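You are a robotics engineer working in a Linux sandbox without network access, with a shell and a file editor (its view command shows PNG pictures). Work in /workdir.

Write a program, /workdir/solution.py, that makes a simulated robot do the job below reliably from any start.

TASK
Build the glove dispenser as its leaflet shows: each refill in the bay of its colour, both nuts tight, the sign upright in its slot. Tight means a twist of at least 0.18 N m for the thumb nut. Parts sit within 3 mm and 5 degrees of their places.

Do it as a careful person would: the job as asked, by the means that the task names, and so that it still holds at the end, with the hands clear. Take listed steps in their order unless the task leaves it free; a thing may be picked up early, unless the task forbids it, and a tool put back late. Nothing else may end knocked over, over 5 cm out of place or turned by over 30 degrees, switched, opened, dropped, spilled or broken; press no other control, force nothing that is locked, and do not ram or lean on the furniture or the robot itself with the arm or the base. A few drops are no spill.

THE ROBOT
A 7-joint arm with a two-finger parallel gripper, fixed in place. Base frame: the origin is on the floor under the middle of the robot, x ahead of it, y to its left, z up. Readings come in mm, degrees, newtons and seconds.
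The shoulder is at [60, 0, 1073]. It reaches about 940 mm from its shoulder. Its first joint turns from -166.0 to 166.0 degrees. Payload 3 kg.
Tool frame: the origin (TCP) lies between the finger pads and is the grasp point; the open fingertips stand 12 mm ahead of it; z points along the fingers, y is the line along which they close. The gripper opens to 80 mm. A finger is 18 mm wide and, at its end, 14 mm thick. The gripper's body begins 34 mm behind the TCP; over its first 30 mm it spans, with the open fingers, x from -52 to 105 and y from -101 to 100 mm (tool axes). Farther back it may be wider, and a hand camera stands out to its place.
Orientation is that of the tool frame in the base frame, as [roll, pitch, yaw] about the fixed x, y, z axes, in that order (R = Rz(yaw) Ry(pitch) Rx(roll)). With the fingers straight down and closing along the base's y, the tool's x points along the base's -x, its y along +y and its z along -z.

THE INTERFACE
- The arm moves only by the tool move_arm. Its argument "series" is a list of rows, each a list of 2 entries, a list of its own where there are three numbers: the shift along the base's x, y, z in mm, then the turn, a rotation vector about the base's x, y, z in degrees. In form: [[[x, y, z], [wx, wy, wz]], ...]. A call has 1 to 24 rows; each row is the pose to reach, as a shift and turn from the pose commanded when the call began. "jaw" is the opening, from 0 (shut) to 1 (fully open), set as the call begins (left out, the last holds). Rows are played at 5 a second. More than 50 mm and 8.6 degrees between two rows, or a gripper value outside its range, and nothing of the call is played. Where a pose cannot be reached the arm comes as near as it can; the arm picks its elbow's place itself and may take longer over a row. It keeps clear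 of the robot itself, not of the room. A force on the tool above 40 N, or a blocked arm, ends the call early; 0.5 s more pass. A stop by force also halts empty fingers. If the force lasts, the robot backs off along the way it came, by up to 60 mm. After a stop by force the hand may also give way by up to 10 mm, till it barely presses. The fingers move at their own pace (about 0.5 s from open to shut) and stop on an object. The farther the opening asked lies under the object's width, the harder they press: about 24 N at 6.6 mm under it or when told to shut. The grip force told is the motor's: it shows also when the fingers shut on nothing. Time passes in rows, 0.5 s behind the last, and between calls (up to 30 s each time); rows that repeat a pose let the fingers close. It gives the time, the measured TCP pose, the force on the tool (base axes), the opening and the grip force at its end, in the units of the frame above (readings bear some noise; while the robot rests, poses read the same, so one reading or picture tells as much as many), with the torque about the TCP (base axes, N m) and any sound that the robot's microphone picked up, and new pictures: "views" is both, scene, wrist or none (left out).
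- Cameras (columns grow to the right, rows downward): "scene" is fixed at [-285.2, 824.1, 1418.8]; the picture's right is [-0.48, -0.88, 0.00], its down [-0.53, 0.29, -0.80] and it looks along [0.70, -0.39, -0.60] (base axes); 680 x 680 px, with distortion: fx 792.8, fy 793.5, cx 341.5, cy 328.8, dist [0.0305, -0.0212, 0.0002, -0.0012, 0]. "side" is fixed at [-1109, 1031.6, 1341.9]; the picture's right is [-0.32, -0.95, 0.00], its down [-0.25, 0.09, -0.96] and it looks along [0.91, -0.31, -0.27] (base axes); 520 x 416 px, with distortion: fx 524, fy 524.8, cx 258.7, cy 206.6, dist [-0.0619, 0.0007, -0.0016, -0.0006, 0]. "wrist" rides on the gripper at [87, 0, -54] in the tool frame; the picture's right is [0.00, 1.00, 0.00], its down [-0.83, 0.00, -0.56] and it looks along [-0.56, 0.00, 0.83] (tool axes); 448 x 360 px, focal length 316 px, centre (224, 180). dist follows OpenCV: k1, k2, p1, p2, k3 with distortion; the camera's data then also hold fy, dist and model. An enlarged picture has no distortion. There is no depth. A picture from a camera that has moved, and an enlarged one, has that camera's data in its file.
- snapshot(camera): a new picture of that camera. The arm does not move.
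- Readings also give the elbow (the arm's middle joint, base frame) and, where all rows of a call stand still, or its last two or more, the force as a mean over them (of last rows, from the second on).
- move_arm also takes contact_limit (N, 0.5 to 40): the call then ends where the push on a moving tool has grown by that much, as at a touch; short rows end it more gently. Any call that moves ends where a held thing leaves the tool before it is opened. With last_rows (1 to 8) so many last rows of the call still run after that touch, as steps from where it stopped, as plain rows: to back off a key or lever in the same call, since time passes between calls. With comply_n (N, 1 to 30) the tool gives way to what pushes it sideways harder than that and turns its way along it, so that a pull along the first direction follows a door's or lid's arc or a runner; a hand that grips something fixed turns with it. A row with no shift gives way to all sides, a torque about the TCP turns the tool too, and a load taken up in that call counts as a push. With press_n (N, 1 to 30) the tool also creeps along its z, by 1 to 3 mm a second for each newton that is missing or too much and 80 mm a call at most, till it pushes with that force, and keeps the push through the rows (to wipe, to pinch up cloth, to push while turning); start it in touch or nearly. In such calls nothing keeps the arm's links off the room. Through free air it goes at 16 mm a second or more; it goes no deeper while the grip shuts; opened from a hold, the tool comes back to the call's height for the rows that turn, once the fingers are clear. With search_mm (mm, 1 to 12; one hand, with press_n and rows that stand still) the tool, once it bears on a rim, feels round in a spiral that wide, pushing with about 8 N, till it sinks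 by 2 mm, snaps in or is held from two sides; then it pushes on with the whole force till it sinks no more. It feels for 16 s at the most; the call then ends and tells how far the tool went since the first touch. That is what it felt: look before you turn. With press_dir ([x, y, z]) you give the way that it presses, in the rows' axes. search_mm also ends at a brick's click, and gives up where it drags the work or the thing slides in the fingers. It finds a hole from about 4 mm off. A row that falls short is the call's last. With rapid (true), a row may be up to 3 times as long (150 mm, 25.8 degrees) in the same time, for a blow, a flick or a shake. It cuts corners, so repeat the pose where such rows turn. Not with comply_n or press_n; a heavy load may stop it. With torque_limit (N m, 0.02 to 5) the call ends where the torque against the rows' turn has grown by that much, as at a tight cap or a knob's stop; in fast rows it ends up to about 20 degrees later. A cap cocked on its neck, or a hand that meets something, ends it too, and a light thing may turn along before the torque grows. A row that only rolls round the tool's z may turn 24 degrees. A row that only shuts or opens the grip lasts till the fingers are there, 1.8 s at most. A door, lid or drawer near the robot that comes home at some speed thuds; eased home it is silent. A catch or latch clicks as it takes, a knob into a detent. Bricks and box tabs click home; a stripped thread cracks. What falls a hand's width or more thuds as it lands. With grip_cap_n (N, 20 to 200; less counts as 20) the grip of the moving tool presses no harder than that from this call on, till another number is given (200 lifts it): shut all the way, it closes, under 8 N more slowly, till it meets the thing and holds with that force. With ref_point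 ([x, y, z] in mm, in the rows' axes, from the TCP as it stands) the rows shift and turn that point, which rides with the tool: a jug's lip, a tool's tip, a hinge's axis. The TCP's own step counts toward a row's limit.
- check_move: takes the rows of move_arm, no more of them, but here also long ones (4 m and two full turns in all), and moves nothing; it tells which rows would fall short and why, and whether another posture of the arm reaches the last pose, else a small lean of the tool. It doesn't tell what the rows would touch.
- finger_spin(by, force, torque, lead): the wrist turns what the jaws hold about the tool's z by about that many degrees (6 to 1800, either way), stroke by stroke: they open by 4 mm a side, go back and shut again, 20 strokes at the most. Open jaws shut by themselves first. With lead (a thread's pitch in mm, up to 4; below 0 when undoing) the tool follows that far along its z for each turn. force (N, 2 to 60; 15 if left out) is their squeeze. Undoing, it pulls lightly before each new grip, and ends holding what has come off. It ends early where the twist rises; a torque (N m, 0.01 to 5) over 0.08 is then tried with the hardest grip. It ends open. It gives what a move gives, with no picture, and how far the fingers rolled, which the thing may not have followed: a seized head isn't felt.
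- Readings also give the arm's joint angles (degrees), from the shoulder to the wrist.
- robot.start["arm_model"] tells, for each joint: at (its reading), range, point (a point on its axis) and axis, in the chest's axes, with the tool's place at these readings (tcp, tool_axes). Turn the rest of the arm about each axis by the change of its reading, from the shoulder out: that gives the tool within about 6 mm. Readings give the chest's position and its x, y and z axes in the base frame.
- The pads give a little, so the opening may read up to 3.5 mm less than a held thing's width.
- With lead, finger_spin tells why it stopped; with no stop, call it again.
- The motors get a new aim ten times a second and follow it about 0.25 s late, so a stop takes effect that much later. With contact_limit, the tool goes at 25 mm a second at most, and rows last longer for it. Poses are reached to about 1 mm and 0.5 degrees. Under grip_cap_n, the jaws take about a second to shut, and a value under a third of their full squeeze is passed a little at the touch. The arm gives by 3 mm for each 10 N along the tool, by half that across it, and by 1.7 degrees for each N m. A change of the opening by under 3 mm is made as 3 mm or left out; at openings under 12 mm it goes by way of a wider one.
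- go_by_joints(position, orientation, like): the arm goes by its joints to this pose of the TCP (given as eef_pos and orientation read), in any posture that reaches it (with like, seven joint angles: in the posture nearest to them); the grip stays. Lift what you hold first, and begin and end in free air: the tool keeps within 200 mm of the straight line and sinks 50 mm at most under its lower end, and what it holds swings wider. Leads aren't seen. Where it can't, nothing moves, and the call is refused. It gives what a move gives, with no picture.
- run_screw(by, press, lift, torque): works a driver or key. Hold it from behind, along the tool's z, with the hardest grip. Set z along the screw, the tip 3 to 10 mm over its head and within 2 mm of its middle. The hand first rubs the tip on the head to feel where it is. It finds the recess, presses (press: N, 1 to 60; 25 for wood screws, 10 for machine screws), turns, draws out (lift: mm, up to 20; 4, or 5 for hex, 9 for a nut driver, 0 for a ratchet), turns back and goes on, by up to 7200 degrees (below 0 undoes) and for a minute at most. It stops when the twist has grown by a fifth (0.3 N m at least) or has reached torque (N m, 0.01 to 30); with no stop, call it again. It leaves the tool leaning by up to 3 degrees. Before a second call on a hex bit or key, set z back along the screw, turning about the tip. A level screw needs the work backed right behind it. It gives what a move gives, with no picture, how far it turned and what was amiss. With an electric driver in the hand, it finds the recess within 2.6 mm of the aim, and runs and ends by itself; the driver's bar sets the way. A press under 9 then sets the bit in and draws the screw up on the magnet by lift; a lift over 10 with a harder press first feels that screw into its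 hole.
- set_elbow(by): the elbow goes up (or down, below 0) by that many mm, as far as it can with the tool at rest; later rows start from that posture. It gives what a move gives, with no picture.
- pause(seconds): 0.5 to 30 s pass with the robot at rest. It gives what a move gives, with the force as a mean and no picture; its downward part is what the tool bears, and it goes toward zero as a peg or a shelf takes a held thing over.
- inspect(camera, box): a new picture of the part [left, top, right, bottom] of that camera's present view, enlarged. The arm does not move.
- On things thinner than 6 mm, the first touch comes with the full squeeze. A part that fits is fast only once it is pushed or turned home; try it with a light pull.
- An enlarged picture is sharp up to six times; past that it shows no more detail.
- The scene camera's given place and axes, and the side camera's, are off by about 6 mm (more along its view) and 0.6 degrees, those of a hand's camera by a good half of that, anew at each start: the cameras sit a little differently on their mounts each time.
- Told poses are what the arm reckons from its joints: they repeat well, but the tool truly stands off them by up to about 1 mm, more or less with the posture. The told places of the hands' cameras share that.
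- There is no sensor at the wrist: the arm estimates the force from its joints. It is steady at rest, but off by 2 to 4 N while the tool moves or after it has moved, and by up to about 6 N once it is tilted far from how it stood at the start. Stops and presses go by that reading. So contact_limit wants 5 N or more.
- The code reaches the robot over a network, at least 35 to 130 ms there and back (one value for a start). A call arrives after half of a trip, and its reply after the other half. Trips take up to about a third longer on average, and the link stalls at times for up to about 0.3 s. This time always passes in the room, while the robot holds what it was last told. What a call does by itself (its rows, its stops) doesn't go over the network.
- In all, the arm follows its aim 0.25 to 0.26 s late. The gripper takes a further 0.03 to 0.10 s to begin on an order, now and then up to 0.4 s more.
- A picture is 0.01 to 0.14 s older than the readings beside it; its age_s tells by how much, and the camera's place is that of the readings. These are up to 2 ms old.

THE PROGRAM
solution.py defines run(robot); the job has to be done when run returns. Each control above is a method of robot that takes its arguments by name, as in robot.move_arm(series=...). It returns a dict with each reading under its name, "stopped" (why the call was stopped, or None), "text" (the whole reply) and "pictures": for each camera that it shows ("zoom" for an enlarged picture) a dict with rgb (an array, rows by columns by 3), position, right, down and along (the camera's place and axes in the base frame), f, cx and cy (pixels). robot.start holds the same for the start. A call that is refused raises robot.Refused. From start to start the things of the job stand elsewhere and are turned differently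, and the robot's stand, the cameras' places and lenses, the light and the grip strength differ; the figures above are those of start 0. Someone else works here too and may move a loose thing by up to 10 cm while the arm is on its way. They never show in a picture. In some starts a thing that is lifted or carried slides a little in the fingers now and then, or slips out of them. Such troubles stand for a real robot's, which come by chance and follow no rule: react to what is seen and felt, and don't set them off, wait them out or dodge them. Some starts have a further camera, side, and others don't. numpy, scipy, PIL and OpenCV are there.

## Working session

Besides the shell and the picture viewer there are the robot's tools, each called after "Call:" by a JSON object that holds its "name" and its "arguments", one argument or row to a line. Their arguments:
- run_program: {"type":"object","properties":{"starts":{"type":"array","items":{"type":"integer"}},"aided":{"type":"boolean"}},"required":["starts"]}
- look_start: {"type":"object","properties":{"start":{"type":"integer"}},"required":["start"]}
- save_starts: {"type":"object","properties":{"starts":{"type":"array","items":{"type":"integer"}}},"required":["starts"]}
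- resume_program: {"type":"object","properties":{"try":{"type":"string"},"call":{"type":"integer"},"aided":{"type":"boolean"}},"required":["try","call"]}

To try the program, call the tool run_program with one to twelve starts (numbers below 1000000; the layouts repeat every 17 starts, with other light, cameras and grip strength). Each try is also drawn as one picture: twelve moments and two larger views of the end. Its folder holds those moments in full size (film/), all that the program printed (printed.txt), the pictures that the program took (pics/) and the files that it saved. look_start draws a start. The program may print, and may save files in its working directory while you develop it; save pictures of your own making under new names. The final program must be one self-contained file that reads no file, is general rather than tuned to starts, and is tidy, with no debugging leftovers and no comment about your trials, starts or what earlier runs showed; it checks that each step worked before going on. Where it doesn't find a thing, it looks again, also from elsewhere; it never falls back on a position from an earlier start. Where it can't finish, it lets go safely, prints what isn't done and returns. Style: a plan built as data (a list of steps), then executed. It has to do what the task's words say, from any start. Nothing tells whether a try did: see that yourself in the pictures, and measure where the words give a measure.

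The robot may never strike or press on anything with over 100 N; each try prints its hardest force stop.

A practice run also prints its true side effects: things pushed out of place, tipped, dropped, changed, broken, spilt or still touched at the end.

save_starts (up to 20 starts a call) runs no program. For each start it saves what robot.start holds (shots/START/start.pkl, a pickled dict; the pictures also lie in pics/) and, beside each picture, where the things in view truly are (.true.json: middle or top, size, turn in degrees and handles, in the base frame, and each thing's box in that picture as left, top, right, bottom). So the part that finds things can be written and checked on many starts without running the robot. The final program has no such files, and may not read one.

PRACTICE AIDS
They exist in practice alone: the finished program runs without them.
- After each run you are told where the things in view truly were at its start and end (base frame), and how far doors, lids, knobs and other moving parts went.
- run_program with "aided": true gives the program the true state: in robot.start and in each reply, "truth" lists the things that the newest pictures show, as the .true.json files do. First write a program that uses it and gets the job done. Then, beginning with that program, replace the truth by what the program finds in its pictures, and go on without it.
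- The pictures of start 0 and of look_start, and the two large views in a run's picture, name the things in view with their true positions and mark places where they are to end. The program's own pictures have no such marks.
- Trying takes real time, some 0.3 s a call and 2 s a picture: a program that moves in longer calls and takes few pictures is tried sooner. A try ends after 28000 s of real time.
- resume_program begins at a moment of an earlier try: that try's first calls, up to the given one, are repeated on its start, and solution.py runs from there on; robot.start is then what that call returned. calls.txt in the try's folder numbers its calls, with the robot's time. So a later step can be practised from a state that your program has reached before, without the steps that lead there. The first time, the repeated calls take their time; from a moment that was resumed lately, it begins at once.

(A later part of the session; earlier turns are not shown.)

View /workdir/v/a.png

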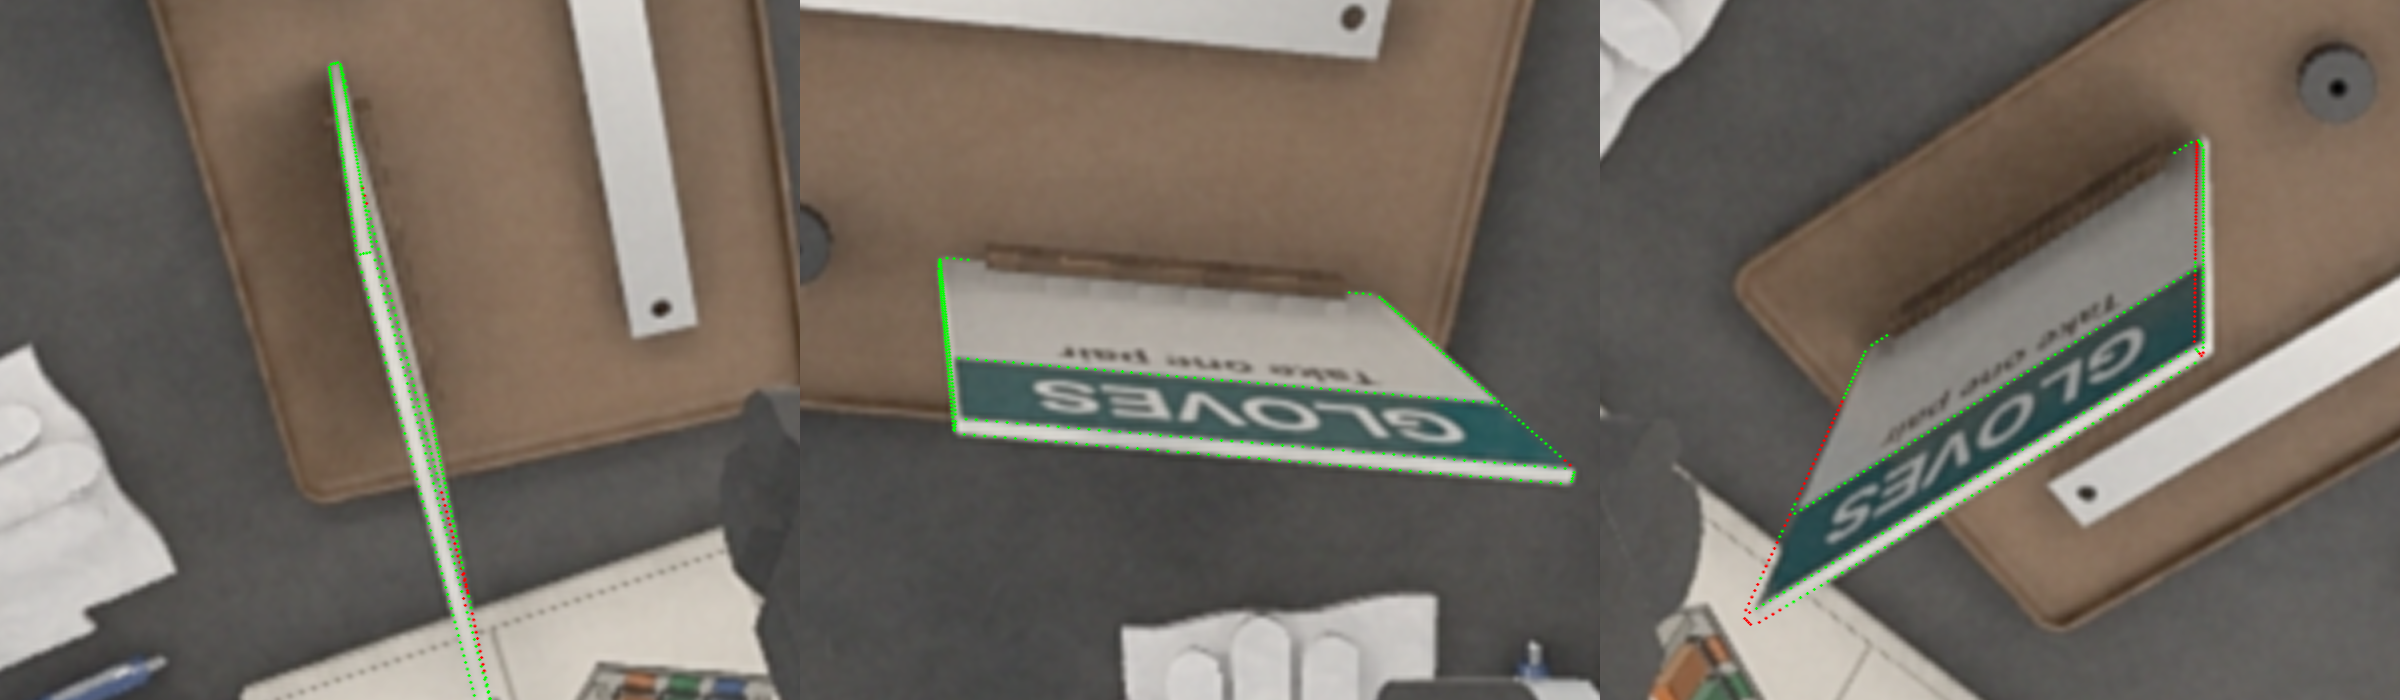

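```bash
cd /workdir && ls dev dev/src && cat dev/build.py && cat dev/src/a_geometry.py dev/src/b_shapes.py
```

```text
dev:
build.py
cal009.pkl
dbg.py
draw.py
e_step.py
ex_lib.py
lay.py
meas.py
meas2.py
meas3.py
mont.py
probe.py
rect.py
sol.py
src
t1.py
v1.py
v2.py
v3.py
v4.py
v5.py
v6.py
v7.py

dev/src:
a_geometry.py
b_shapes.py
c_vision.py
d_arm.py
e_kit.py
f_bench.py
g_build.py
import sys,glob
parts=sorted(glob.glob('/workdir/dev/src/*.py'))
src=''.join(open(p).read() for p in parts)
for extra in sys.argv[1:]: src+='\n\n'+open(extra).read()
open('/workdir/solution.py','w').write(src)
open('/workdir/dev/sol.py','w').write(''.join(open(p).read() for p in parts))
"""Build the glove dispenser: cheeks, refills, keeper bar, thumb nuts, sign.

Lengths are in mm and angles in degrees. A pose is a 4 x 4 matrix in the robot's base frame.
Things are found by fitting their edge models to pictures, chiefly those of the hand camera.
"""
import itertools
from dataclasses import dataclass, field

import cv2
import numpy as np
from scipy.optimize import least_squares
from scipy.spatial.transform import Rotation

X, Y, Z = np.eye(3)


class Trouble(Exception):
    """One attempt at a step has failed; the step may be tried again."""


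# ---------------------------------------------------------------- geometry

def first(entry):
    return entry[0]


def shift(x=0.0, y=0.0, z=0.0):
    pose = np.eye(4)
    pose[:3, 3] = x, y, z
    return pose


def turn(axis, angle):
    pose = np.eye(4)
    pose[:3, :3] = Rotation.from_rotvec(np.asarray(axis, float) * angle, degrees=True).as_matrix()
    return pose


def from_twist(twist):
    """The pose of a shift and a rotation vector, given as six numbers."""
    return shift(*twist[:3]) @ turn(twist[3:], 1.0)


def to_twist(pose):
    return np.r_[pose[:3, 3], Rotation.from_matrix(pose[:3, :3]).as_rotvec(degrees=True)]


def inverse(pose):
    result = np.eye(4)
    result[:3, :3] = pose[:3, :3].T
    result[:3, 3] = -pose[:3, :3].T @ pose[:3, 3]
    return result


def carry(pose, points):
    return np.asarray(points, float) @ pose[:3, :3].T + pose[:3, 3]


def unit(vectors):
    return vectors / (np.linalg.norm(vectors, axis=-1, keepdims=True) + 1e-12)


def wrap(angle):
    return (angle + 180.0) % 360.0 - 180.0


def bearing(vector):
    return float(np.degrees(np.arctan2(vector[1], vector[0])))


def difference(pose, goal):
    """Shift and turn, in base axes, that take a pose to a goal."""
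    return np.r_[goal[:3, 3] - pose[:3, 3], to_twist(goal @ inverse(pose))[3:]]


def apart(pose, other):
    """Distance and angle between two poses."""
    step = difference(pose, other)
    return float(np.linalg.norm(step[:3])), float(np.linalg.norm(step[3:]))


def raised(pose, height):
    return shift(z=height) @ pose


def at_height(pose, height):
    return raised(pose, height - pose[2, 3])


def level(pose):
    return shift(*pose[:3, 3]) @ turn(Z, bearing(pose[:3, 0]))


DOWN = turn(X, 180)
HALF_TURN = turn(Z, 180)


def hand_pose(position, heading, pitch=0.0):
    """Fingers down, the camera's side towards the heading; a positive pitch lowers the camera."""
    return shift(*position) @ turn(Z, heading) @ DOWN @ turn(Y, -pitch)


def heading_of(tool):
    return bearing(np.cross(Z, tool[:3, 1]))


# ---------------------------------------------------------------- models of the kit and of the hand

OPENING = 80.0
FINGER_TIP = 12.0                       # how far the fingertips stand ahead of the TCP
PLATE = np.array([120.0, 87.0, 5.0])    # half sizes; the base's origin is the middle of the plate's top
BAY_PITCH = 60.0
LABEL_Y = -75.0
STUD_X, STUD_Y, STUD_TOP = 109.0, 44.0, 97.0
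SLOT_Y, SLOT_TOP = 74.5, 16.0
TRAY_FLOOR = 4.0
REFILL_COLOURS = ("blue", "green", "orange")
NONE = np.zeros(3)


class Shape:
    """Edges, colour spots and solid boxes of a thing, in its own frame."""

    def __init__(self, half=NONE, step=2.5):
        self.half = np.array(half, float)
        self.step = step
        self.curves = []
        self.posts = []     # upright cylinders (x, y, radius, bottom, top), seen by their outline
        self.spots = []     # (point, face normal, colour)
        self.solids = []    # (middle, half sizes)
        self._samples = None

    def curve(self, points, tangents, face, other, dark=NONE, rim=False):
        """An edge between two faces. dark points to its darker side; a rim shows only as an outline."""
        columns = [np.broadcast_to(c, points.shape) for c in (points, unit(tangents), face, other, dark)]
        self.curves.append(np.column_stack(columns + [np.full((len(points), 2), (rim, len(self.curves)))]))

    def line(self, start, end, face, other, dark=NONE, rim=False):
        start, end = np.array(start, float), np.array(end, float)
        count = max(4, int(np.linalg.norm(end - start) / self.step))
        self.curve(np.linspace(start, end, count + 2)[1:-1], end - start, face, other, dark, rim)

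    def ring(self, middle, radii, face, wall=False, dark=0):
        """An ellipse on a level face; dark is 1 for a darker inside and -1 for a lighter one."""
        for quarter in range(4):
            angles = (quarter - 0.5 + (np.arange(7) + 0.5) / 7) * np.pi / 2
            out = np.column_stack([np.cos(angles), np.sin(angles), np.zeros(7)])
            scale = np.r_[np.broadcast_to(radii, 2), 0]
            self.curve(middle + out * scale, np.cross(Z, out) * scale, face, out if wall else face, -dark * out)

    def sides(self, middle, half_x, half_y):
        """The sides of a level rectangle, as start, end and outward direction."""
        for out, along in ((X * half_x, Y * half_y), (Y * half_y, X * half_x)):
            for sign in (1, -1):
                yield middle + sign * out - along, middle + sign * out + along, unit(sign * out)

    def block(self, middle, half, outline=True):
        self.solids.append((np.array(middle, float), np.array(half, float)))
        if not outline:
            return
        for level in (Z, -Z):
            for start, end, out in self.sides(middle + level * half[2], half[0], half[1]):
                self.line(start, end, level, out)
        for a, b in itertools.product((1, -1), repeat=2):
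            self.line(middle + half * [a, b, -1], middle + half * [a, b, 1], a * X, b * Y)

    def fence(self, middle, inner, outer, height):
        """A black wall round a rectangle on the plate."""
        for start, end, out in self.sides(middle, *outer):
            self.line(start, end, out, out, dark=Z)
            self.line(start + Z * height, end + Z * height, Z, out, dark=-Z - out, rim=True)
        for start, end, out in self.sides(middle, *inner):
            self.line(start, end, -out, -out, dark=Z)
            thick = (np.r_[outer, 0] - np.r_[inner, 0]) * abs(out) / 2
            self.block((start + end + Z * height) / 2 + thick * out,
                       np.r_[outer, 0] * (1 - abs(out)) + thick + Z * height / 2, outline=False)

    def paint(self, colour, face, xs, ys, zs):
        self.spots += [(np.array(point, float), face, colour) for point in itertools.product(xs, ys, zs)]

    def samples(self):
        if self._samples is None:
            self._samples = np.vstack(self.curves)
        return self._samples

    def edges_from(self, eye):
        """Points, tangents, dark sides and curve numbers of the edges that face an eye."""
        rows = self.samples()
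        sight = unit(eye - rows[:, :3])
        first, second = (rows[:, 6:9] * sight).sum(1), (rows[:, 9:12] * sight).sum(1)
        rows = rows[np.where(rows[:, 15] > 0, (first > 0) & (second < -0.05), np.maximum(first, second) > 0.02)]
        found = [np.column_stack([rows[:, :6], rows[:, 12:15], rows[:, 16]])]
        for number, (x, y, radius, bottom, top) in enumerate(self.posts):
            towards = (eye - [x, y, 0]) * [1, 1, 0]
            sine = radius / max(np.linalg.norm(towards), 1e-6)
            for side in (0, 1) if sine < 0.5 else ():
                out = unit(towards) * sine + np.cross(Z, unit(towards)) * np.sqrt(1 - sine ** 2) * (2 * side - 1)
                heights = np.linspace(bottom, top, max(5, int((top - bottom) / self.step)))
                rest = np.r_[Z, NONE, len(self.curves) + 2 * number + side]
                found.append(np.array([np.r_[[x, y, z] + out * radius, rest] for z in heights]))
        found = np.vstack(found)
        return found[:, :3], found[:, 3:6], found[:, 6:9], found[:, 9].astype(int)


def base_shape(colours):
    shape = Shape(PLATE, step=4.0)
    shape.block(-Z * PLATE[2], PLATE, outline=False)
    for start, end, out in shape.sides(NONE, PLATE[0] - 0.2, PLATE[1] - 0.2):
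        shape.line(start, end, Z, out)
    for x, colour in zip((-BAY_PITCH, 0, BAY_PITCH), colours):
        shape.fence(X * x, (21, 59), (24.5, 62.5), 9.6)
        for start, end, _ in shape.sides(np.array([x, LABEL_Y, 0.8]), 20.1, 9.55):
            shape.line(start, end, Z, Z)
        shape.paint(colour, Z, (x - 15, x + 15), (LABEL_Y - 5, LABEL_Y, LABEL_Y + 5), (0.8,))
    shape.fence(Y * SLOT_Y, (75.5, 2.25), (79.6, 6.25), SLOT_TOP - 1.6)
    for x in (-STUD_X, STUD_X):
        shape.posts += [(x, STUD_Y, 3.0, 4, 78), (x, STUD_Y, 3.0, 85, 94), (x, -STUD_Y, 3.0, 2, 10)]
        shape.ring(np.array([x, STUD_Y, STUD_TOP]), 2.0, Z)
        shape.block([x, STUD_Y, STUD_TOP / 2], [2.1, 2.1, STUD_TOP / 2], outline=False)
    return shape


def drilled_shape(half, hole_y, colour):
    shape = Shape(half)
    shape.block(NONE, shape.half)
    for sign in (1, -1):
        for y in (hole_y, -hole_y):
            shape.ring(np.array([0, y, sign * half[2]]), 3.8, sign * Z, dark=1)
        shape.paint(colour, sign * Z, (-half[0] / 2, half[0] / 2), np.linspace(-0.8, 0.8, 7) * hole_y, (sign * half[2],))
        shape.paint(colour, sign * X, (sign * half[0],), np.linspace(-0.8, 0.8, 4) * half[1], (-half[2] / 2, half[2] / 2))
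        shape.paint(colour, sign * Y, (0,), (sign * half[1],), (-half[2] / 2, 0, half[2] / 2))
    return shape


def refill_shape(colour):
    shape = Shape((20, 58, 36))
    shape.block(NONE, shape.half)
    shape.ring(Z * 36.0, (13.8, 28.1), Z, dark=-1)
    shape.paint(colour, Z, (-14, 0, 14), (-52, -38, 38, 52), (36,))
    shape.paint("white", Z, (-8, 8), (-10, 0, 10), (36,))
    shape.paint(colour, -Z, (-14, 0, 14), (-52, -20, 20, 52), (-36,))
    for sign in (1, -1):
        shape.paint(colour, sign * X, (sign * 20,), (-54, 54), (-5, 10, 25))
        shape.paint(colour, sign * X, (sign * 20,), (-30, 0, 30), (32,))
        shape.paint(colour, sign * Y, (-17, 17), (sign * 58,), (-30, 0, 30))
    return shape


def nut_shape():
    shape = Shape((13, 13, 7.5))
    shape.block(NONE, np.array([9, 9, 7.5]), outline=False)
    shape.posts.append((0, 0, 13.1, -6, 6))
    for level in (Z, -Z):
        shape.ring(level * 7.2, 12.7, level, wall=True)
        shape.ring(level * 7.5, 3.3, level, dark=1)
        shape.paint("black", level, (-6, 6), (-6, 0, 6), (7.5 * level[2],))
    return shape


def sign_shape():
    shape = Shape((2, 75, 67.5))
    shape.block(NONE, shape.half, outline=False)
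    shape.paint("white", Z, (0,), np.linspace(-70, 70, 8), (67.5,))
    for start, end, out in shape.sides(Z * 67.5, 2, 75):
        shape.line(start, end, Z, out, dark=out)
    for face in (X, -X):
        shape.line(face * 2 + [0, -75, 27], face * 2 + [0, 75, 27], face, face, dark=Z)
        shape.paint("teal", face, (2 * face[0],), (-70, -64, -58, 58, 64, 70), (38, 47, 56))
        for end in (Y, -Y):
            corner = face * 2 + end * 75 - Z * 67.5
            shape.line(corner, corner + Z * 135, face, end)
            shape.line(corner, corner - end * 12, face, -Z)
    for end in (Y, -Y):
        shape.line(end * 75 - Z * 67.5 - X * 2, end * 75 - Z * 67.5 + X * 2, end, -Z)
    return shape


def finger_shape(gap):
    """The borders between the black pads and the white fingers, in the tool's frame."""
    shape = Shape(step=1.0)
    for side in (1, -1):
        corner = np.array([8.75, side * (gap / 2 + 9.0), -5.5])
        shape.line(corner + Z, corner + Z * 14, X, X, dark=-side * Y)
        shape.line(corner - side * Y * 1.5, corner - side * Y * 7.5, X, X)
    return shape


def finger_boxes(gap):
    sections = ((-9, FINGER_TIP, 9, 14.5), (-16, -9, 10, 19), (-23, -16, 10.5, 23.5), (-37, -23, 10.5, 26.5))
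    return [(shift(0, side * (gap + thick) / 2, (back + front) / 2), np.array([wide, thick / 2, (front - back) / 2]))
            for back, front, wide, thick in sections for side in (1, -1)]


def hand_boxes(gap):
    """The fingers, body, cameras and wrist, as boxes in the tool's frame."""
    spans = (((-21, 21), (-102, 102), (-130, -35)), ((-53, -21), (-18, 18), (-85, -43)),
             ((72, 106), (-15, 15), (-80, -34)), ((21, 80), (-8, 8), (-105, -66)),
             ((-26, 26), (-90, 90), (-165, -110)))
    boxes = [(shift(*np.mean(span, 1)), np.ptp(span, axis=1) / 2) for span in spans]
    wrist = [(turn(Z, angle) @ shift(z=-180), np.array([44.0, 18.0, 70.0])) for angle in (0, 45, 90, 135)]
    return finger_boxes(gap) + boxes + wrist
```

```bash
cd /workdir && cat dev/src/c_vision.py dev/src/d_arm.py
```

```text
# ---------------------------------------------------------------- pictures

HUES = {"orange": (25, 22), "green": (140, 28), "teal": (182, 24), "blue": (222, 24)}


class Picture:
    """An undistorted picture, with its camera's pose and the boxes of the fingers in it."""

    def __init__(self, data, mount=np.eye(4), fingers=()):
        self.told = shift(*data["position"])
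        self.told[:3, :3] = Rotation.from_matrix(np.array([data["right"], data["down"], data["along"]]).T).as_matrix()
        self.camera = self.told @ mount
        self.focus, self.middle = data["f"], np.array([data["cx"], data["cy"]]) - 0.5
        self.size = np.array(data["rgb"].shape[1::-1])
        self.fingers = list(fingers)
        self.image = cv2.GaussianBlur(data["rgb"].astype(np.float32), (0, 0), 0.7)
        self.grain = max(0.5, float(np.median(np.abs(self.image[1:] - self.image[:-1]))))
        self._colours = {}

    @property
    def eye(self):
        return self.camera[:3, 3]

    def project(self, points):
        """Pixels and depths of points."""
        local = carry(inverse(self.camera), points)
        depth = np.maximum(local[..., 2], 1e-3)
        return self.middle + self.focus * local[..., :2] / depth[..., None], depth

    def ray(self, pixel):
        return self.camera[:3, :3] @ np.r_[(pixel - self.middle) / self.focus, 1]

    def shows(self, points, boxes=()):
        """Which points lie within the picture and behind none of the boxes or fingers."""
        pixels, depth = self.project(points)
        free = (depth > 10) & np.all((pixels > 3) & (pixels < self.size - 4), axis=1)
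        for pose, half in list(boxes) + self.fingers:
            back = inverse(pose)
            start = carry(back, points)
            way = unit(carry(back, self.eye) - start) + 1e-9
            near, far = (0.1 - half - start) / way, (half - 0.1 - start) / way
            leave = np.maximum(near, far).min(1)
            free &= (leave < np.minimum(near, far).max(1)) | (leave < 0.5)
        return free

    def read(self, layer, pixels):
        pixels = np.atleast_2d(pixels).astype(np.float32)
        pixels = pixels[None] if pixels.ndim == 2 else pixels
        return cv2.remap(layer, pixels, None, cv2.INTER_LINEAR, borderMode=cv2.BORDER_REPLICATE)

    def colour(self, name):
        """How well each pixel has the named colour, from 0 to 1."""
        if not self._colours:
            soft = cv2.GaussianBlur(self.image, (0, 0), 0.8) + 3
            tint = (soft / soft.mean(2, keepdims=True))[::4, ::4].reshape(-1, 3)
            greyish = tint[np.ptp(tint, axis=1) < 0.3]
            cast = np.median(greyish, 0) if len(greyish) > 0.08 * len(tint) else np.ones(3)
            hue, purity, value = cv2.split(cv2.cvtColor((soft / cast).astype(np.float32), cv2.COLOR_RGB2HSV))
            level = np.median(value)
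            for colour, (middle, spread) in HUES.items():
                least = 0.62 if colour == "orange" else 0.3
                self._colours[colour] = ramp(abs(wrap(hue - middle)), spread + 6, spread - 6) * ramp(purity, least, least + 0.12)
            self._colours["grey"] = ramp(purity, 0.36, 0.22)
            self._colours["white"] = self._colours["grey"] * ramp(value, min(0.7 * level, 35), min(1.5 * level, 70))
            self._colours["black"] = ramp(purity, 0.42, 0.27) * ramp(value, 2.2 * level, 1.5 * level)
        return self._colours[name]


def ramp(values, low, high):
    return np.clip((values - low) / (high - low), 0, 1).astype(np.float32)


def boxes_of(shape, pose):
    return [(pose @ shift(*middle), half) for middle, half in shape.solids]


# ---------------------------------------------------------------- fitting a shape to pictures

@dataclass
class Fit:
    pose: np.ndarray
    support: float = 0.0        # share of the visible edges that the pictures bear out
    colour: float = 0.0         # share of the visible spots that have the right colour
    seen: float = 0.0           # share of the edges facing the camera that are in view
    information: np.ndarray = field(default_factory=lambda: np.eye(6) * 1e-6)

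    @property
    def score(self):
        return self.support + 0.5 * self.colour

    def spread(self, point):
        """Expected level error of a point of the thing, given in the base frame."""
        lever = np.cross(np.eye(3), point - self.pose[:3, 3]).T * np.pi / 180
        gain = np.hstack([np.eye(3), lever])[:2]
        return float(np.sqrt(np.trace(gain @ np.linalg.inv(self.information) @ gain.T)))


class Matches:
    """For the visible edge points of a posed shape, the nearest strong edge in a picture."""

    def __init__(self, picture, shape, pose, radius, boxes):
        local, tangents, dark, curves = shape.edges_from(carry(inverse(pose), picture.eye))
        points = carry(pose, local)
        pixels, depth = picture.project(points)
        along = picture.project(carry(pose, local + tangents * 0.1))[0] - pixels
        stretch = np.linalg.norm(along, axis=1) * 10
        keep = picture.shows(points, list(boxes) + boxes_of(shape, pose)) & (stretch * depth > 0.15 * picture.focus)
        self.picture, self.seen = picture, keep.mean() if len(keep) else 0.0
        self.local, self.count = local[keep], int(keep.sum())
        if not self.count:
            return
        pixels, along, curves = pixels[keep], unit(along[keep]), curves[keep]
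        self.normal = along[:, ::-1] * [-1, 1]
        self.scale = picture.focus / depth[keep]
        darker = np.sign(((picture.project(carry(pose, local + dark * 0.1))[0][keep] - pixels) * self.normal).sum(1))
        self.window = np.clip(radius * self.scale, 1.6, 60)
        offset, strength = self.search(pixels, along, darker)
        self.target = pixels + offset[:, None] * self.normal
        self.firmness = ramp(strength, 1.5 * picture.grain, 5 * picture.grain)
        self.share = np.minimum(1, 4 / np.bincount(curves)[curves])
        self.length = np.sqrt(self.share) * np.minimum(1, stretch[keep] / self.scale)
        self.near = abs(offset) < np.maximum(0.9, 0.5 * self.scale)

    def search(self, pixels, along, darker):
        steps = np.arange(-np.ceil(self.window.max()) - 1, np.ceil(self.window.max()) + 1.1, 0.5)
        line = pixels[:, None] + steps[None, :, None] * self.normal[:, None]
        profile = sum(self.picture.read(self.picture.image, line + k * along[:, None]) for k in (-1.3, 0, 1.3)) / 3
        slope = profile[:, 2:] - profile[:, :-2]
        strength = np.where(darker[:, None] * slope.sum(2) > 0, 0, np.sqrt((slope ** 2).mean(2)))
        before, here, after = strength[:, :-2], strength[:, 1:-1], strength[:, 2:]
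        distance = steps[2:-2] / self.window[:, None]
        peaks = (here >= before) & (here > after) & (abs(distance) <= 1)
        best = np.arange(len(pixels)), np.argmax(peaks * np.sqrt(here) * np.exp(-0.5 * distance ** 2), axis=1)
        bend = np.minimum(before[best] - 2 * here[best] + after[best], -1e-6)
        offset = steps[2:-2][best[1]] + np.clip(0.25 * (before[best] - after[best]) / bend, -0.5, 0.5)
        return offset, here[best] * peaks[best]

    def equations(self, pose):
        """Weighted Jacobian and residuals for a shift and a turn about the thing's origin."""
        points = carry(pose, self.local)
        pixels, depth = self.picture.project(points)
        residual = ((pixels - self.target) * self.normal).sum(1)
        inward = -((pixels - self.picture.middle) * self.normal).sum(1)
        gradient = np.column_stack([self.normal * self.picture.focus, inward]) / depth[:, None]
        gradient = gradient @ self.picture.camera[:3, :3].T
        jacobian = np.hstack([gradient, np.cross(points - pose[:3, 3], gradient) * np.pi / 180])
        robust = 1 / (1 + (residual / (0.3 * self.window)) ** 2) ** 2
        weight = np.sqrt(robust * self.firmness * self.share) / np.hypot(0.45, 0.15 * self.scale)
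        return jacobian * weight[:, None], residual * weight


def colour_agreement(pictures, shape, pose, boxes):
    if not shape.spots:
        return 1.0
    points = carry(pose, [spot[0] for spot in shape.spots])
    faces = np.array([spot[1] for spot in shape.spots]) @ pose[:3, :3].T
    names = np.array([spot[2] for spot in shape.spots])
    votes = {}
    for picture in pictures:
        shown = picture.shows(points, list(boxes) + boxes_of(shape, pose))
        shown &= (unit(picture.eye - points) * faces).sum(1) > 0.2
        for name in set(names[shown]):
            pixels = picture.project(points[shown & (names == name)])[0]
            votes.setdefault(name, []).extend(picture.read(picture.colour(name), pixels)[0])
    return float(np.mean([np.mean(vote) for vote in votes.values()])) if votes else 0.5


def fit_shape(pictures, shape, guess, slack, boxes=(), radii=(4, 2.5, 1.5, 0.9, 0.7), axes=np.eye(3), anchor=None):
    """Refine a pose. slack is how far it may leave the anchor, in shifts and turns along the axes."""
    pose, anchor = guess.copy(), guess if anchor is None else anchor
    prior = np.kron(np.eye(2), axes.T) / np.array(slack, float)[:, None]
    for radius in radii:
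        matches = [m for m in (Matches(p, shape, pose, radius, boxes) for p in pictures) if m.count]
        if sum(m.count for m in matches) < 12:
            return Fit(guess)
        for _ in range(3):
            rows = [m.equations(pose) for m in matches] + [(prior, prior @ difference(anchor, pose))]
            jacobian, residual = np.vstack([r[0] for r in rows]), np.concatenate([r[1] for r in rows])
            information = jacobian.T @ jacobian
            step = -np.linalg.solve(information, jacobian.T @ residual)
            position = pose[:3, 3] + step[:3]
            pose = turn(step[3:], 1.0) @ pose
            pose[:3, 3] = position
    support = sum((m.length * m.near * m.firmness).sum() for m in matches) / sum(m.length.sum() for m in matches)
    return Fit(pose, float(support), colour_agreement(pictures, shape, pose, boxes),
               max(m.seen for m in matches), information)


# ---------------------------------------------------------------- searching a picture

def colour_patches(picture, colour, bridge):
    """Middles and areas of a colour's patches on a level plane 1 mm under the eye; small gaps are bridged."""
    mask = (picture.colour(colour) > 0.4).astype(np.uint8)
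    count, groups = cv2.connectedComponents(cv2.dilate(mask, np.ones((bridge, bridge))))
    for number in range(1, count):
        hull = cv2.convexHull(cv2.findNonZero(mask * (groups == number)))[:, 0]
        rays = np.array([picture.ray(pixel) for pixel in hull])
        if cv2.contourArea(hull) > 15 and rays[:, 2].max() < -0.1:
            moments = cv2.moments((rays[:, :2] / -rays[:, 2:] * 1000).astype(np.float32))
            yield colour, np.array([moments["m10"], moments["m01"]]) / moments["m00"] / 1000, moments["m00"] / 1e6


def label_rows(picture):
    """Guesses of the base's pose and of its bays' colours, from three coloured labels in a row."""
    guesses = []
    for bridge in (31, 21, 13, 7, 3):
        for trio in itertools.product(*(colour_patches(picture, colour, bridge) for colour in REFILL_COLOURS)):
            for left, middle, right in itertools.permutations(trio):
                drop = 2 * BAY_PITCH / max(np.linalg.norm(right[1] - left[1]), 1e-6)
                if (drop < 1500 and np.linalg.norm(left[1] + right[1] - 2 * middle[1]) * drop < 16
                        and all(150 < patch[2] * drop ** 2 < 1200 for patch in trio)):
                    row = picture.eye + np.r_[(left[1] + middle[1] + right[1]) / 3, -1] * drop
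                    pose = shift(*row) @ turn(Z, bearing(right[1] - left[1])) @ shift(0, -LABEL_Y, -0.8)
                    if all(apart(pose, other)[0] > 5 for other, _ in guesses):
                        guesses.append((pose, (left[0], middle[0], right[0])))
    return guesses


class TopView:
    """A picture laid flat on level planes over a square of the table, as layers of edges and colours."""

    def __init__(self, picture, middle, half, cell):
        self.picture, self.cell = picture, cell
        steps = np.arange(-half, half + cell, cell)
        self.grid = np.dstack(np.meshgrid(middle[0] + steps, middle[1] + steps))
        self.layers = {}

    def layer(self, height, name):
        if (height, name) not in self.layers:
            pixels, depth = self.picture.project(np.dstack([self.grid, np.full(self.grid.shape[:2], height)]))
            inside = ((depth > 10) & np.all((pixels > 1) & (pixels < self.picture.size - 2), axis=2)).astype(np.float32)
            pixels = np.clip(pixels, -1, 2000)
            if name == "edges":
                blur = max(0.3, 0.45 * self.cell * self.picture.focus / max(self.picture.eye[2] - height, 50))
                flat = np.sqrt(self.picture.read(cv2.GaussianBlur(self.picture.image, (0, 0), blur), pixels))
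                gx, gy = cv2.Sobel(flat, -1, 1, 0), cv2.Sobel(flat, -1, 0, 1)
                power = (gx ** 2 + gy ** 2).mean(2) + 4.0
                layers = [(gx ** 2 - gy ** 2).mean(2) / power, 2 * (gx * gy).mean(2) / power,
                          gx.mean(2) / np.sqrt(power), gy.mean(2) / np.sqrt(power)]
            else:
                layers = [self.picture.read(self.picture.colour(name), pixels)]
            self.layers[height, name] = [layer * inside for layer in layers]
        return self.layers[height, name]

    def scores(self, terms, angle, margin):
        """The sum of the terms with the thing turned by an angle, for each place of its origin."""
        spin = turn(Z, angle)
        size = len(self.grid) - 2 * margin
        total = np.zeros((size, size), np.float32)
        for point, name, normal, signed, weight in terms:
            column, row = np.rint(carry(spin, point)[:2] / self.cell).astype(int) + margin
            nx, ny = spin[:2, :2] @ normal[:2]
            gains = (1,) if name != "edges" else (0, 0, nx, ny) if signed else (nx * nx - ny * ny, 2 * nx * ny)
            for gain, layer in zip(gains, self.layer(round(point[2]), name)):
                if gain:
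                    total += layer[row:row + size, column:column + size] * np.float32(gain * weight)
        return total


def search_terms(shape, rest, cell):
    """What shows from above of a thing at rest: (point, layer, edge normal, whether signed, weight)."""
    rows, up = shape.samples(), rest[2, :3]
    rows = rows[(np.maximum(rows[:, 6:9] @ up, rows[:, 9:12] @ up) > 0.9) & (abs(rows[:, 3:6] @ up) < 0.3)]
    curves = [rows[rows[:, 16] == number] for number in np.unique(rows[:, 16])]
    terms = []
    for curve in curves:
        count = int(np.clip(np.linalg.norm(curve[-1, :3] - curve[0, :3]) / (3 * cell) + 1, 2, 12))
        for row in curve[((np.arange(count) + 0.5) * len(curve) / count).astype(int)]:
            normal = np.cross(Z, rest[:3, :3] @ row[3:6])
            darker = np.sign(normal @ rest[:3, :3] @ row[12:15])
            terms.append([carry(rest, row[:3]), "edges", normal * (-darker or 1), bool(darker), count ** -0.5])
    total = sum(term[4] for term in terms)
    terms = [term[:4] + [term[4] / total] for term in terms]
    spots = [spot for spot in shape.spots if spot[1] @ up > 0.9 or (spot[2] == "teal" and spot[1] @ up > -0.5)]
    return terms + [[carry(rest, point), colour, NONE, False, 0.8 / len(spots)] for point, _, colour in spots]


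def search_picture(picture, shape, rest, middle, reach, period, count):
    """The likeliest poses within reach of the middle, for a thing resting as in the given pose."""
    extent = np.linalg.norm((abs(rest[:3, :3]) @ shape.half)[:2])
    cell = 1.5 if extent < 30 else 2.5
    margin = int(extent / cell) + 2
    view = TopView(picture, middle, reach + margin * cell, cell)
    terms = search_terms(shape, rest, cell)
    angles = np.linspace(0, period, max(1, int(np.radians(period) * extent / (2.2 * cell))), endpoint=False)
    best, best_angle = -np.inf, 0
    for angle in angles:
        scores = view.scores(terms, angle, margin)
        best, best_angle = np.maximum(best, scores), np.where(scores > best, angle, best_angle)
    poses = []
    for _ in range(count):
        row, column = np.unravel_index(np.argmax(best), best.shape)
        if best[row, column] < 0.55:
            break
        poses.append(shift(*view.grid[row + margin, column + margin]) @ turn(Z, best_angle[row, column]) @ rest)
        cv2.circle(best, (int(column), int(row)), int(14 / cell), 0, -1)
    return poses


# ---------------------------------------------------------------- the arm

class Arm:
    """Absolute moves, on top of the robot's relative rows."""

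    def __init__(self, robot):
        self.robot = robot
        self.note(robot.start)
        model = robot.start["arm_model"]
        shoulder, elbow, wrist = (np.array(model["point"][k]) for k in (1, 3, 5))
        lever = np.array(model["tcp"]) - wrist
        self.shoulder = np.array(robot.start["chest position"]) + shoulder
        self.span = np.linalg.norm(elbow - shoulder) + np.linalg.norm(wrist - elbow)
        self.wrist_back = lever @ np.array(model["tool_axes"])[:, 2]
        self.wrist_side = np.sqrt(lever @ lever - self.wrist_back ** 2)
        self.roll_range = model["range"][6]

    def note(self, reply):
        self.reply = reply
        self.pose = shift(*reply["eef_pos"])
        self.pose[:3, :3] = Rotation.from_euler("xyz", reply["orientation"], degrees=True).as_matrix()
        self.gap = reply["finger_gap"]
        self.force = np.array(reply["contact_force"])
        self.joints = reply["joint angles"]
        return reply["stopped"]

    def azimuth(self, point):
        return bearing(point - self.shoulder)

    def posture(self, tool):
        """Reach to spare and the last joint's angle for a tool pose, with the elbow up."""
        arm = carry(inverse(tool), self.shoulder) + Z * self.wrist_back
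        spare = self.span - np.hypot(np.hypot(arm[0], arm[1]) - self.wrist_side, arm[2])
        middle = np.mean(self.roll_range)
        return spare, wrap(-bearing(arm) - middle) + middle

    def strain(self, tool):
        """Zero for a pose that is easy to reach, above 10 for one that is out of reach."""
        spare, roll = self.posture(tool)
        margin = min(roll - self.roll_range[0], self.roll_range[1] - roll)
        return (max(0, 1 - spare / 35) ** 2 + max(0, 1 - margin / 45) ** 2) * 3 + 10 * (spare < 3 or margin < 8)

    def path(self, goal, step, swing):
        """Poses along the straight line, rolling the way round that the last joint allows."""
        start = self.pose
        about = heading_of(goal) - heading_of(start)
        wanted = (wrap(self.azimuth(goal[:3, 3]) - self.azimuth(start[:3, 3]))
                  - self.posture(goal)[1] + self.posture(start)[1])
        about = wanted + wrap(about - wanted) if abs(wrap(about)) > 20 else wrap(about)
        rest = difference(start, turn(Z, -about) @ goal)[3:]
        travel = goal[:3, 3] - start[:3, 3]
        count = int(max(1, np.ceil(np.linalg.norm(travel) / step),
                        np.ceil(np.hypot(about, np.linalg.norm(rest)) / swing)))
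        poses = []
        for share in np.arange(1, count + 1) / count:
            pose = turn(Z, about * share) @ turn(rest, share) @ start
            pose[:3, 3] = start[:3, 3] + travel * share
            poses.append(pose)
        return poses

    def play(self, steps, **options):
        """Play rows of shifts and turns. Gives the reason of a stop, or None."""
        series = [[np.round(step[:3], 1).tolist(), np.round(step[3:], 1).tolist()] for step in steps]
        return self.note(self.robot.move_arm(series=series, **options))

    def move(self, goal, step=40.0, swing=7.5, **options):
        """Move straight to the goal and make sure of being there."""
        poses, origin = self.path(goal, step, swing), self.pose
        for first in range(0, len(poses), 22):
            stretch = poses[first:first + 22]
            stop = self.play([difference(origin, pose) for pose in stretch], **options)
            origin = stretch[-1]
            distance, angle = apart(self.pose, origin)
            if stop or distance > 8 or angle > 4:
                raise Trouble(stop or "the arm fell short")

    def settle(self, goal, point):
        """Close in on the goal's orientation, then on the place of the given point, as well as the arm resolves them."""
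        held = carry(inverse(goal), point)
        self.creep(lambda: np.r_[NONE, difference(self.pose, goal)[3:]], 0.27)
        self.creep(lambda: np.r_[(point - carry(self.pose, held)) * [1, 1, 0], NONE], 0.45)

    def creep(self, error, enough):
        """The arm answers in steps, so ask for a part of the error at a time and keep the best of the answers."""
        asked, answers = np.zeros(6), []
        for _ in range(6):
            answers.append((np.linalg.norm(error()), asked))
            if answers[-1][0] < enough:
                return
            step = error() * (1.0 if answers[-1][0] > 4 * enough else 0.6)
            asked = asked + step
            self.nudge(step)
        best = min(answers, key=first)
        if best[0] < np.linalg.norm(error()) - 0.2 * enough:
            self.nudge(best[1] - asked)

    def nudge(self, step):
        if stop := self.play([step, step]):
            raise Trouble(stop)

    def slide(self, distance, step, **options):
        """Go straight up, or down if the distance is below zero. Gives the reason of a stop, or None."""
        count = int(np.clip(np.ceil(abs(distance) / step), 1, 24))
        return self.play([np.r_[Z * distance * (k + 1) / count, NONE] for k in range(count)], **options)

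    def set_jaws(self, gap):
        self.play([np.zeros(6)] * 2, jaw=float(np.clip(gap / OPENING, 0, 1)))


def clearance(boxes, others):
    """The least distance between two sets of boxes, as their widest gap along a face's or two edges' normal."""
    (axes, middle, half), (other_axes, other_middle, other_half) = (
        (np.array([pose[:3, :3].T for pose, _ in group]), np.array([pose[:3, 3] for pose, _ in group]),
         np.array([half for _, half in group])) for group in (boxes, others))
    between = other_middle[None] - middle[:, None]
    reach = np.linalg.norm(half, axis=1)[:, None] + np.linalg.norm(other_half, axis=1)[None]
    a, b = np.nonzero(np.linalg.norm(between, axis=2) < reach + 30)
    if not len(a):
        return 30.0
    crossed = np.cross(axes[a][:, :, None], other_axes[b][:, None]).reshape(-1, 9, 3)
    normals = unit(np.concatenate([axes[a], other_axes[b], crossed], axis=1))
    gaps = (abs(normals @ between[a, b][..., None]) - abs(normals @ axes[a].transpose(0, 2, 1)) @ half[a][..., None]
            - abs(normals @ other_axes[b].transpose(0, 2, 1)) @ other_half[b][..., None])[..., 0]
    gaps[np.linalg.norm(normals, axis=2) < 0.9] = -np.inf
    return float(min(30.0, gaps.max(1).min()))
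```

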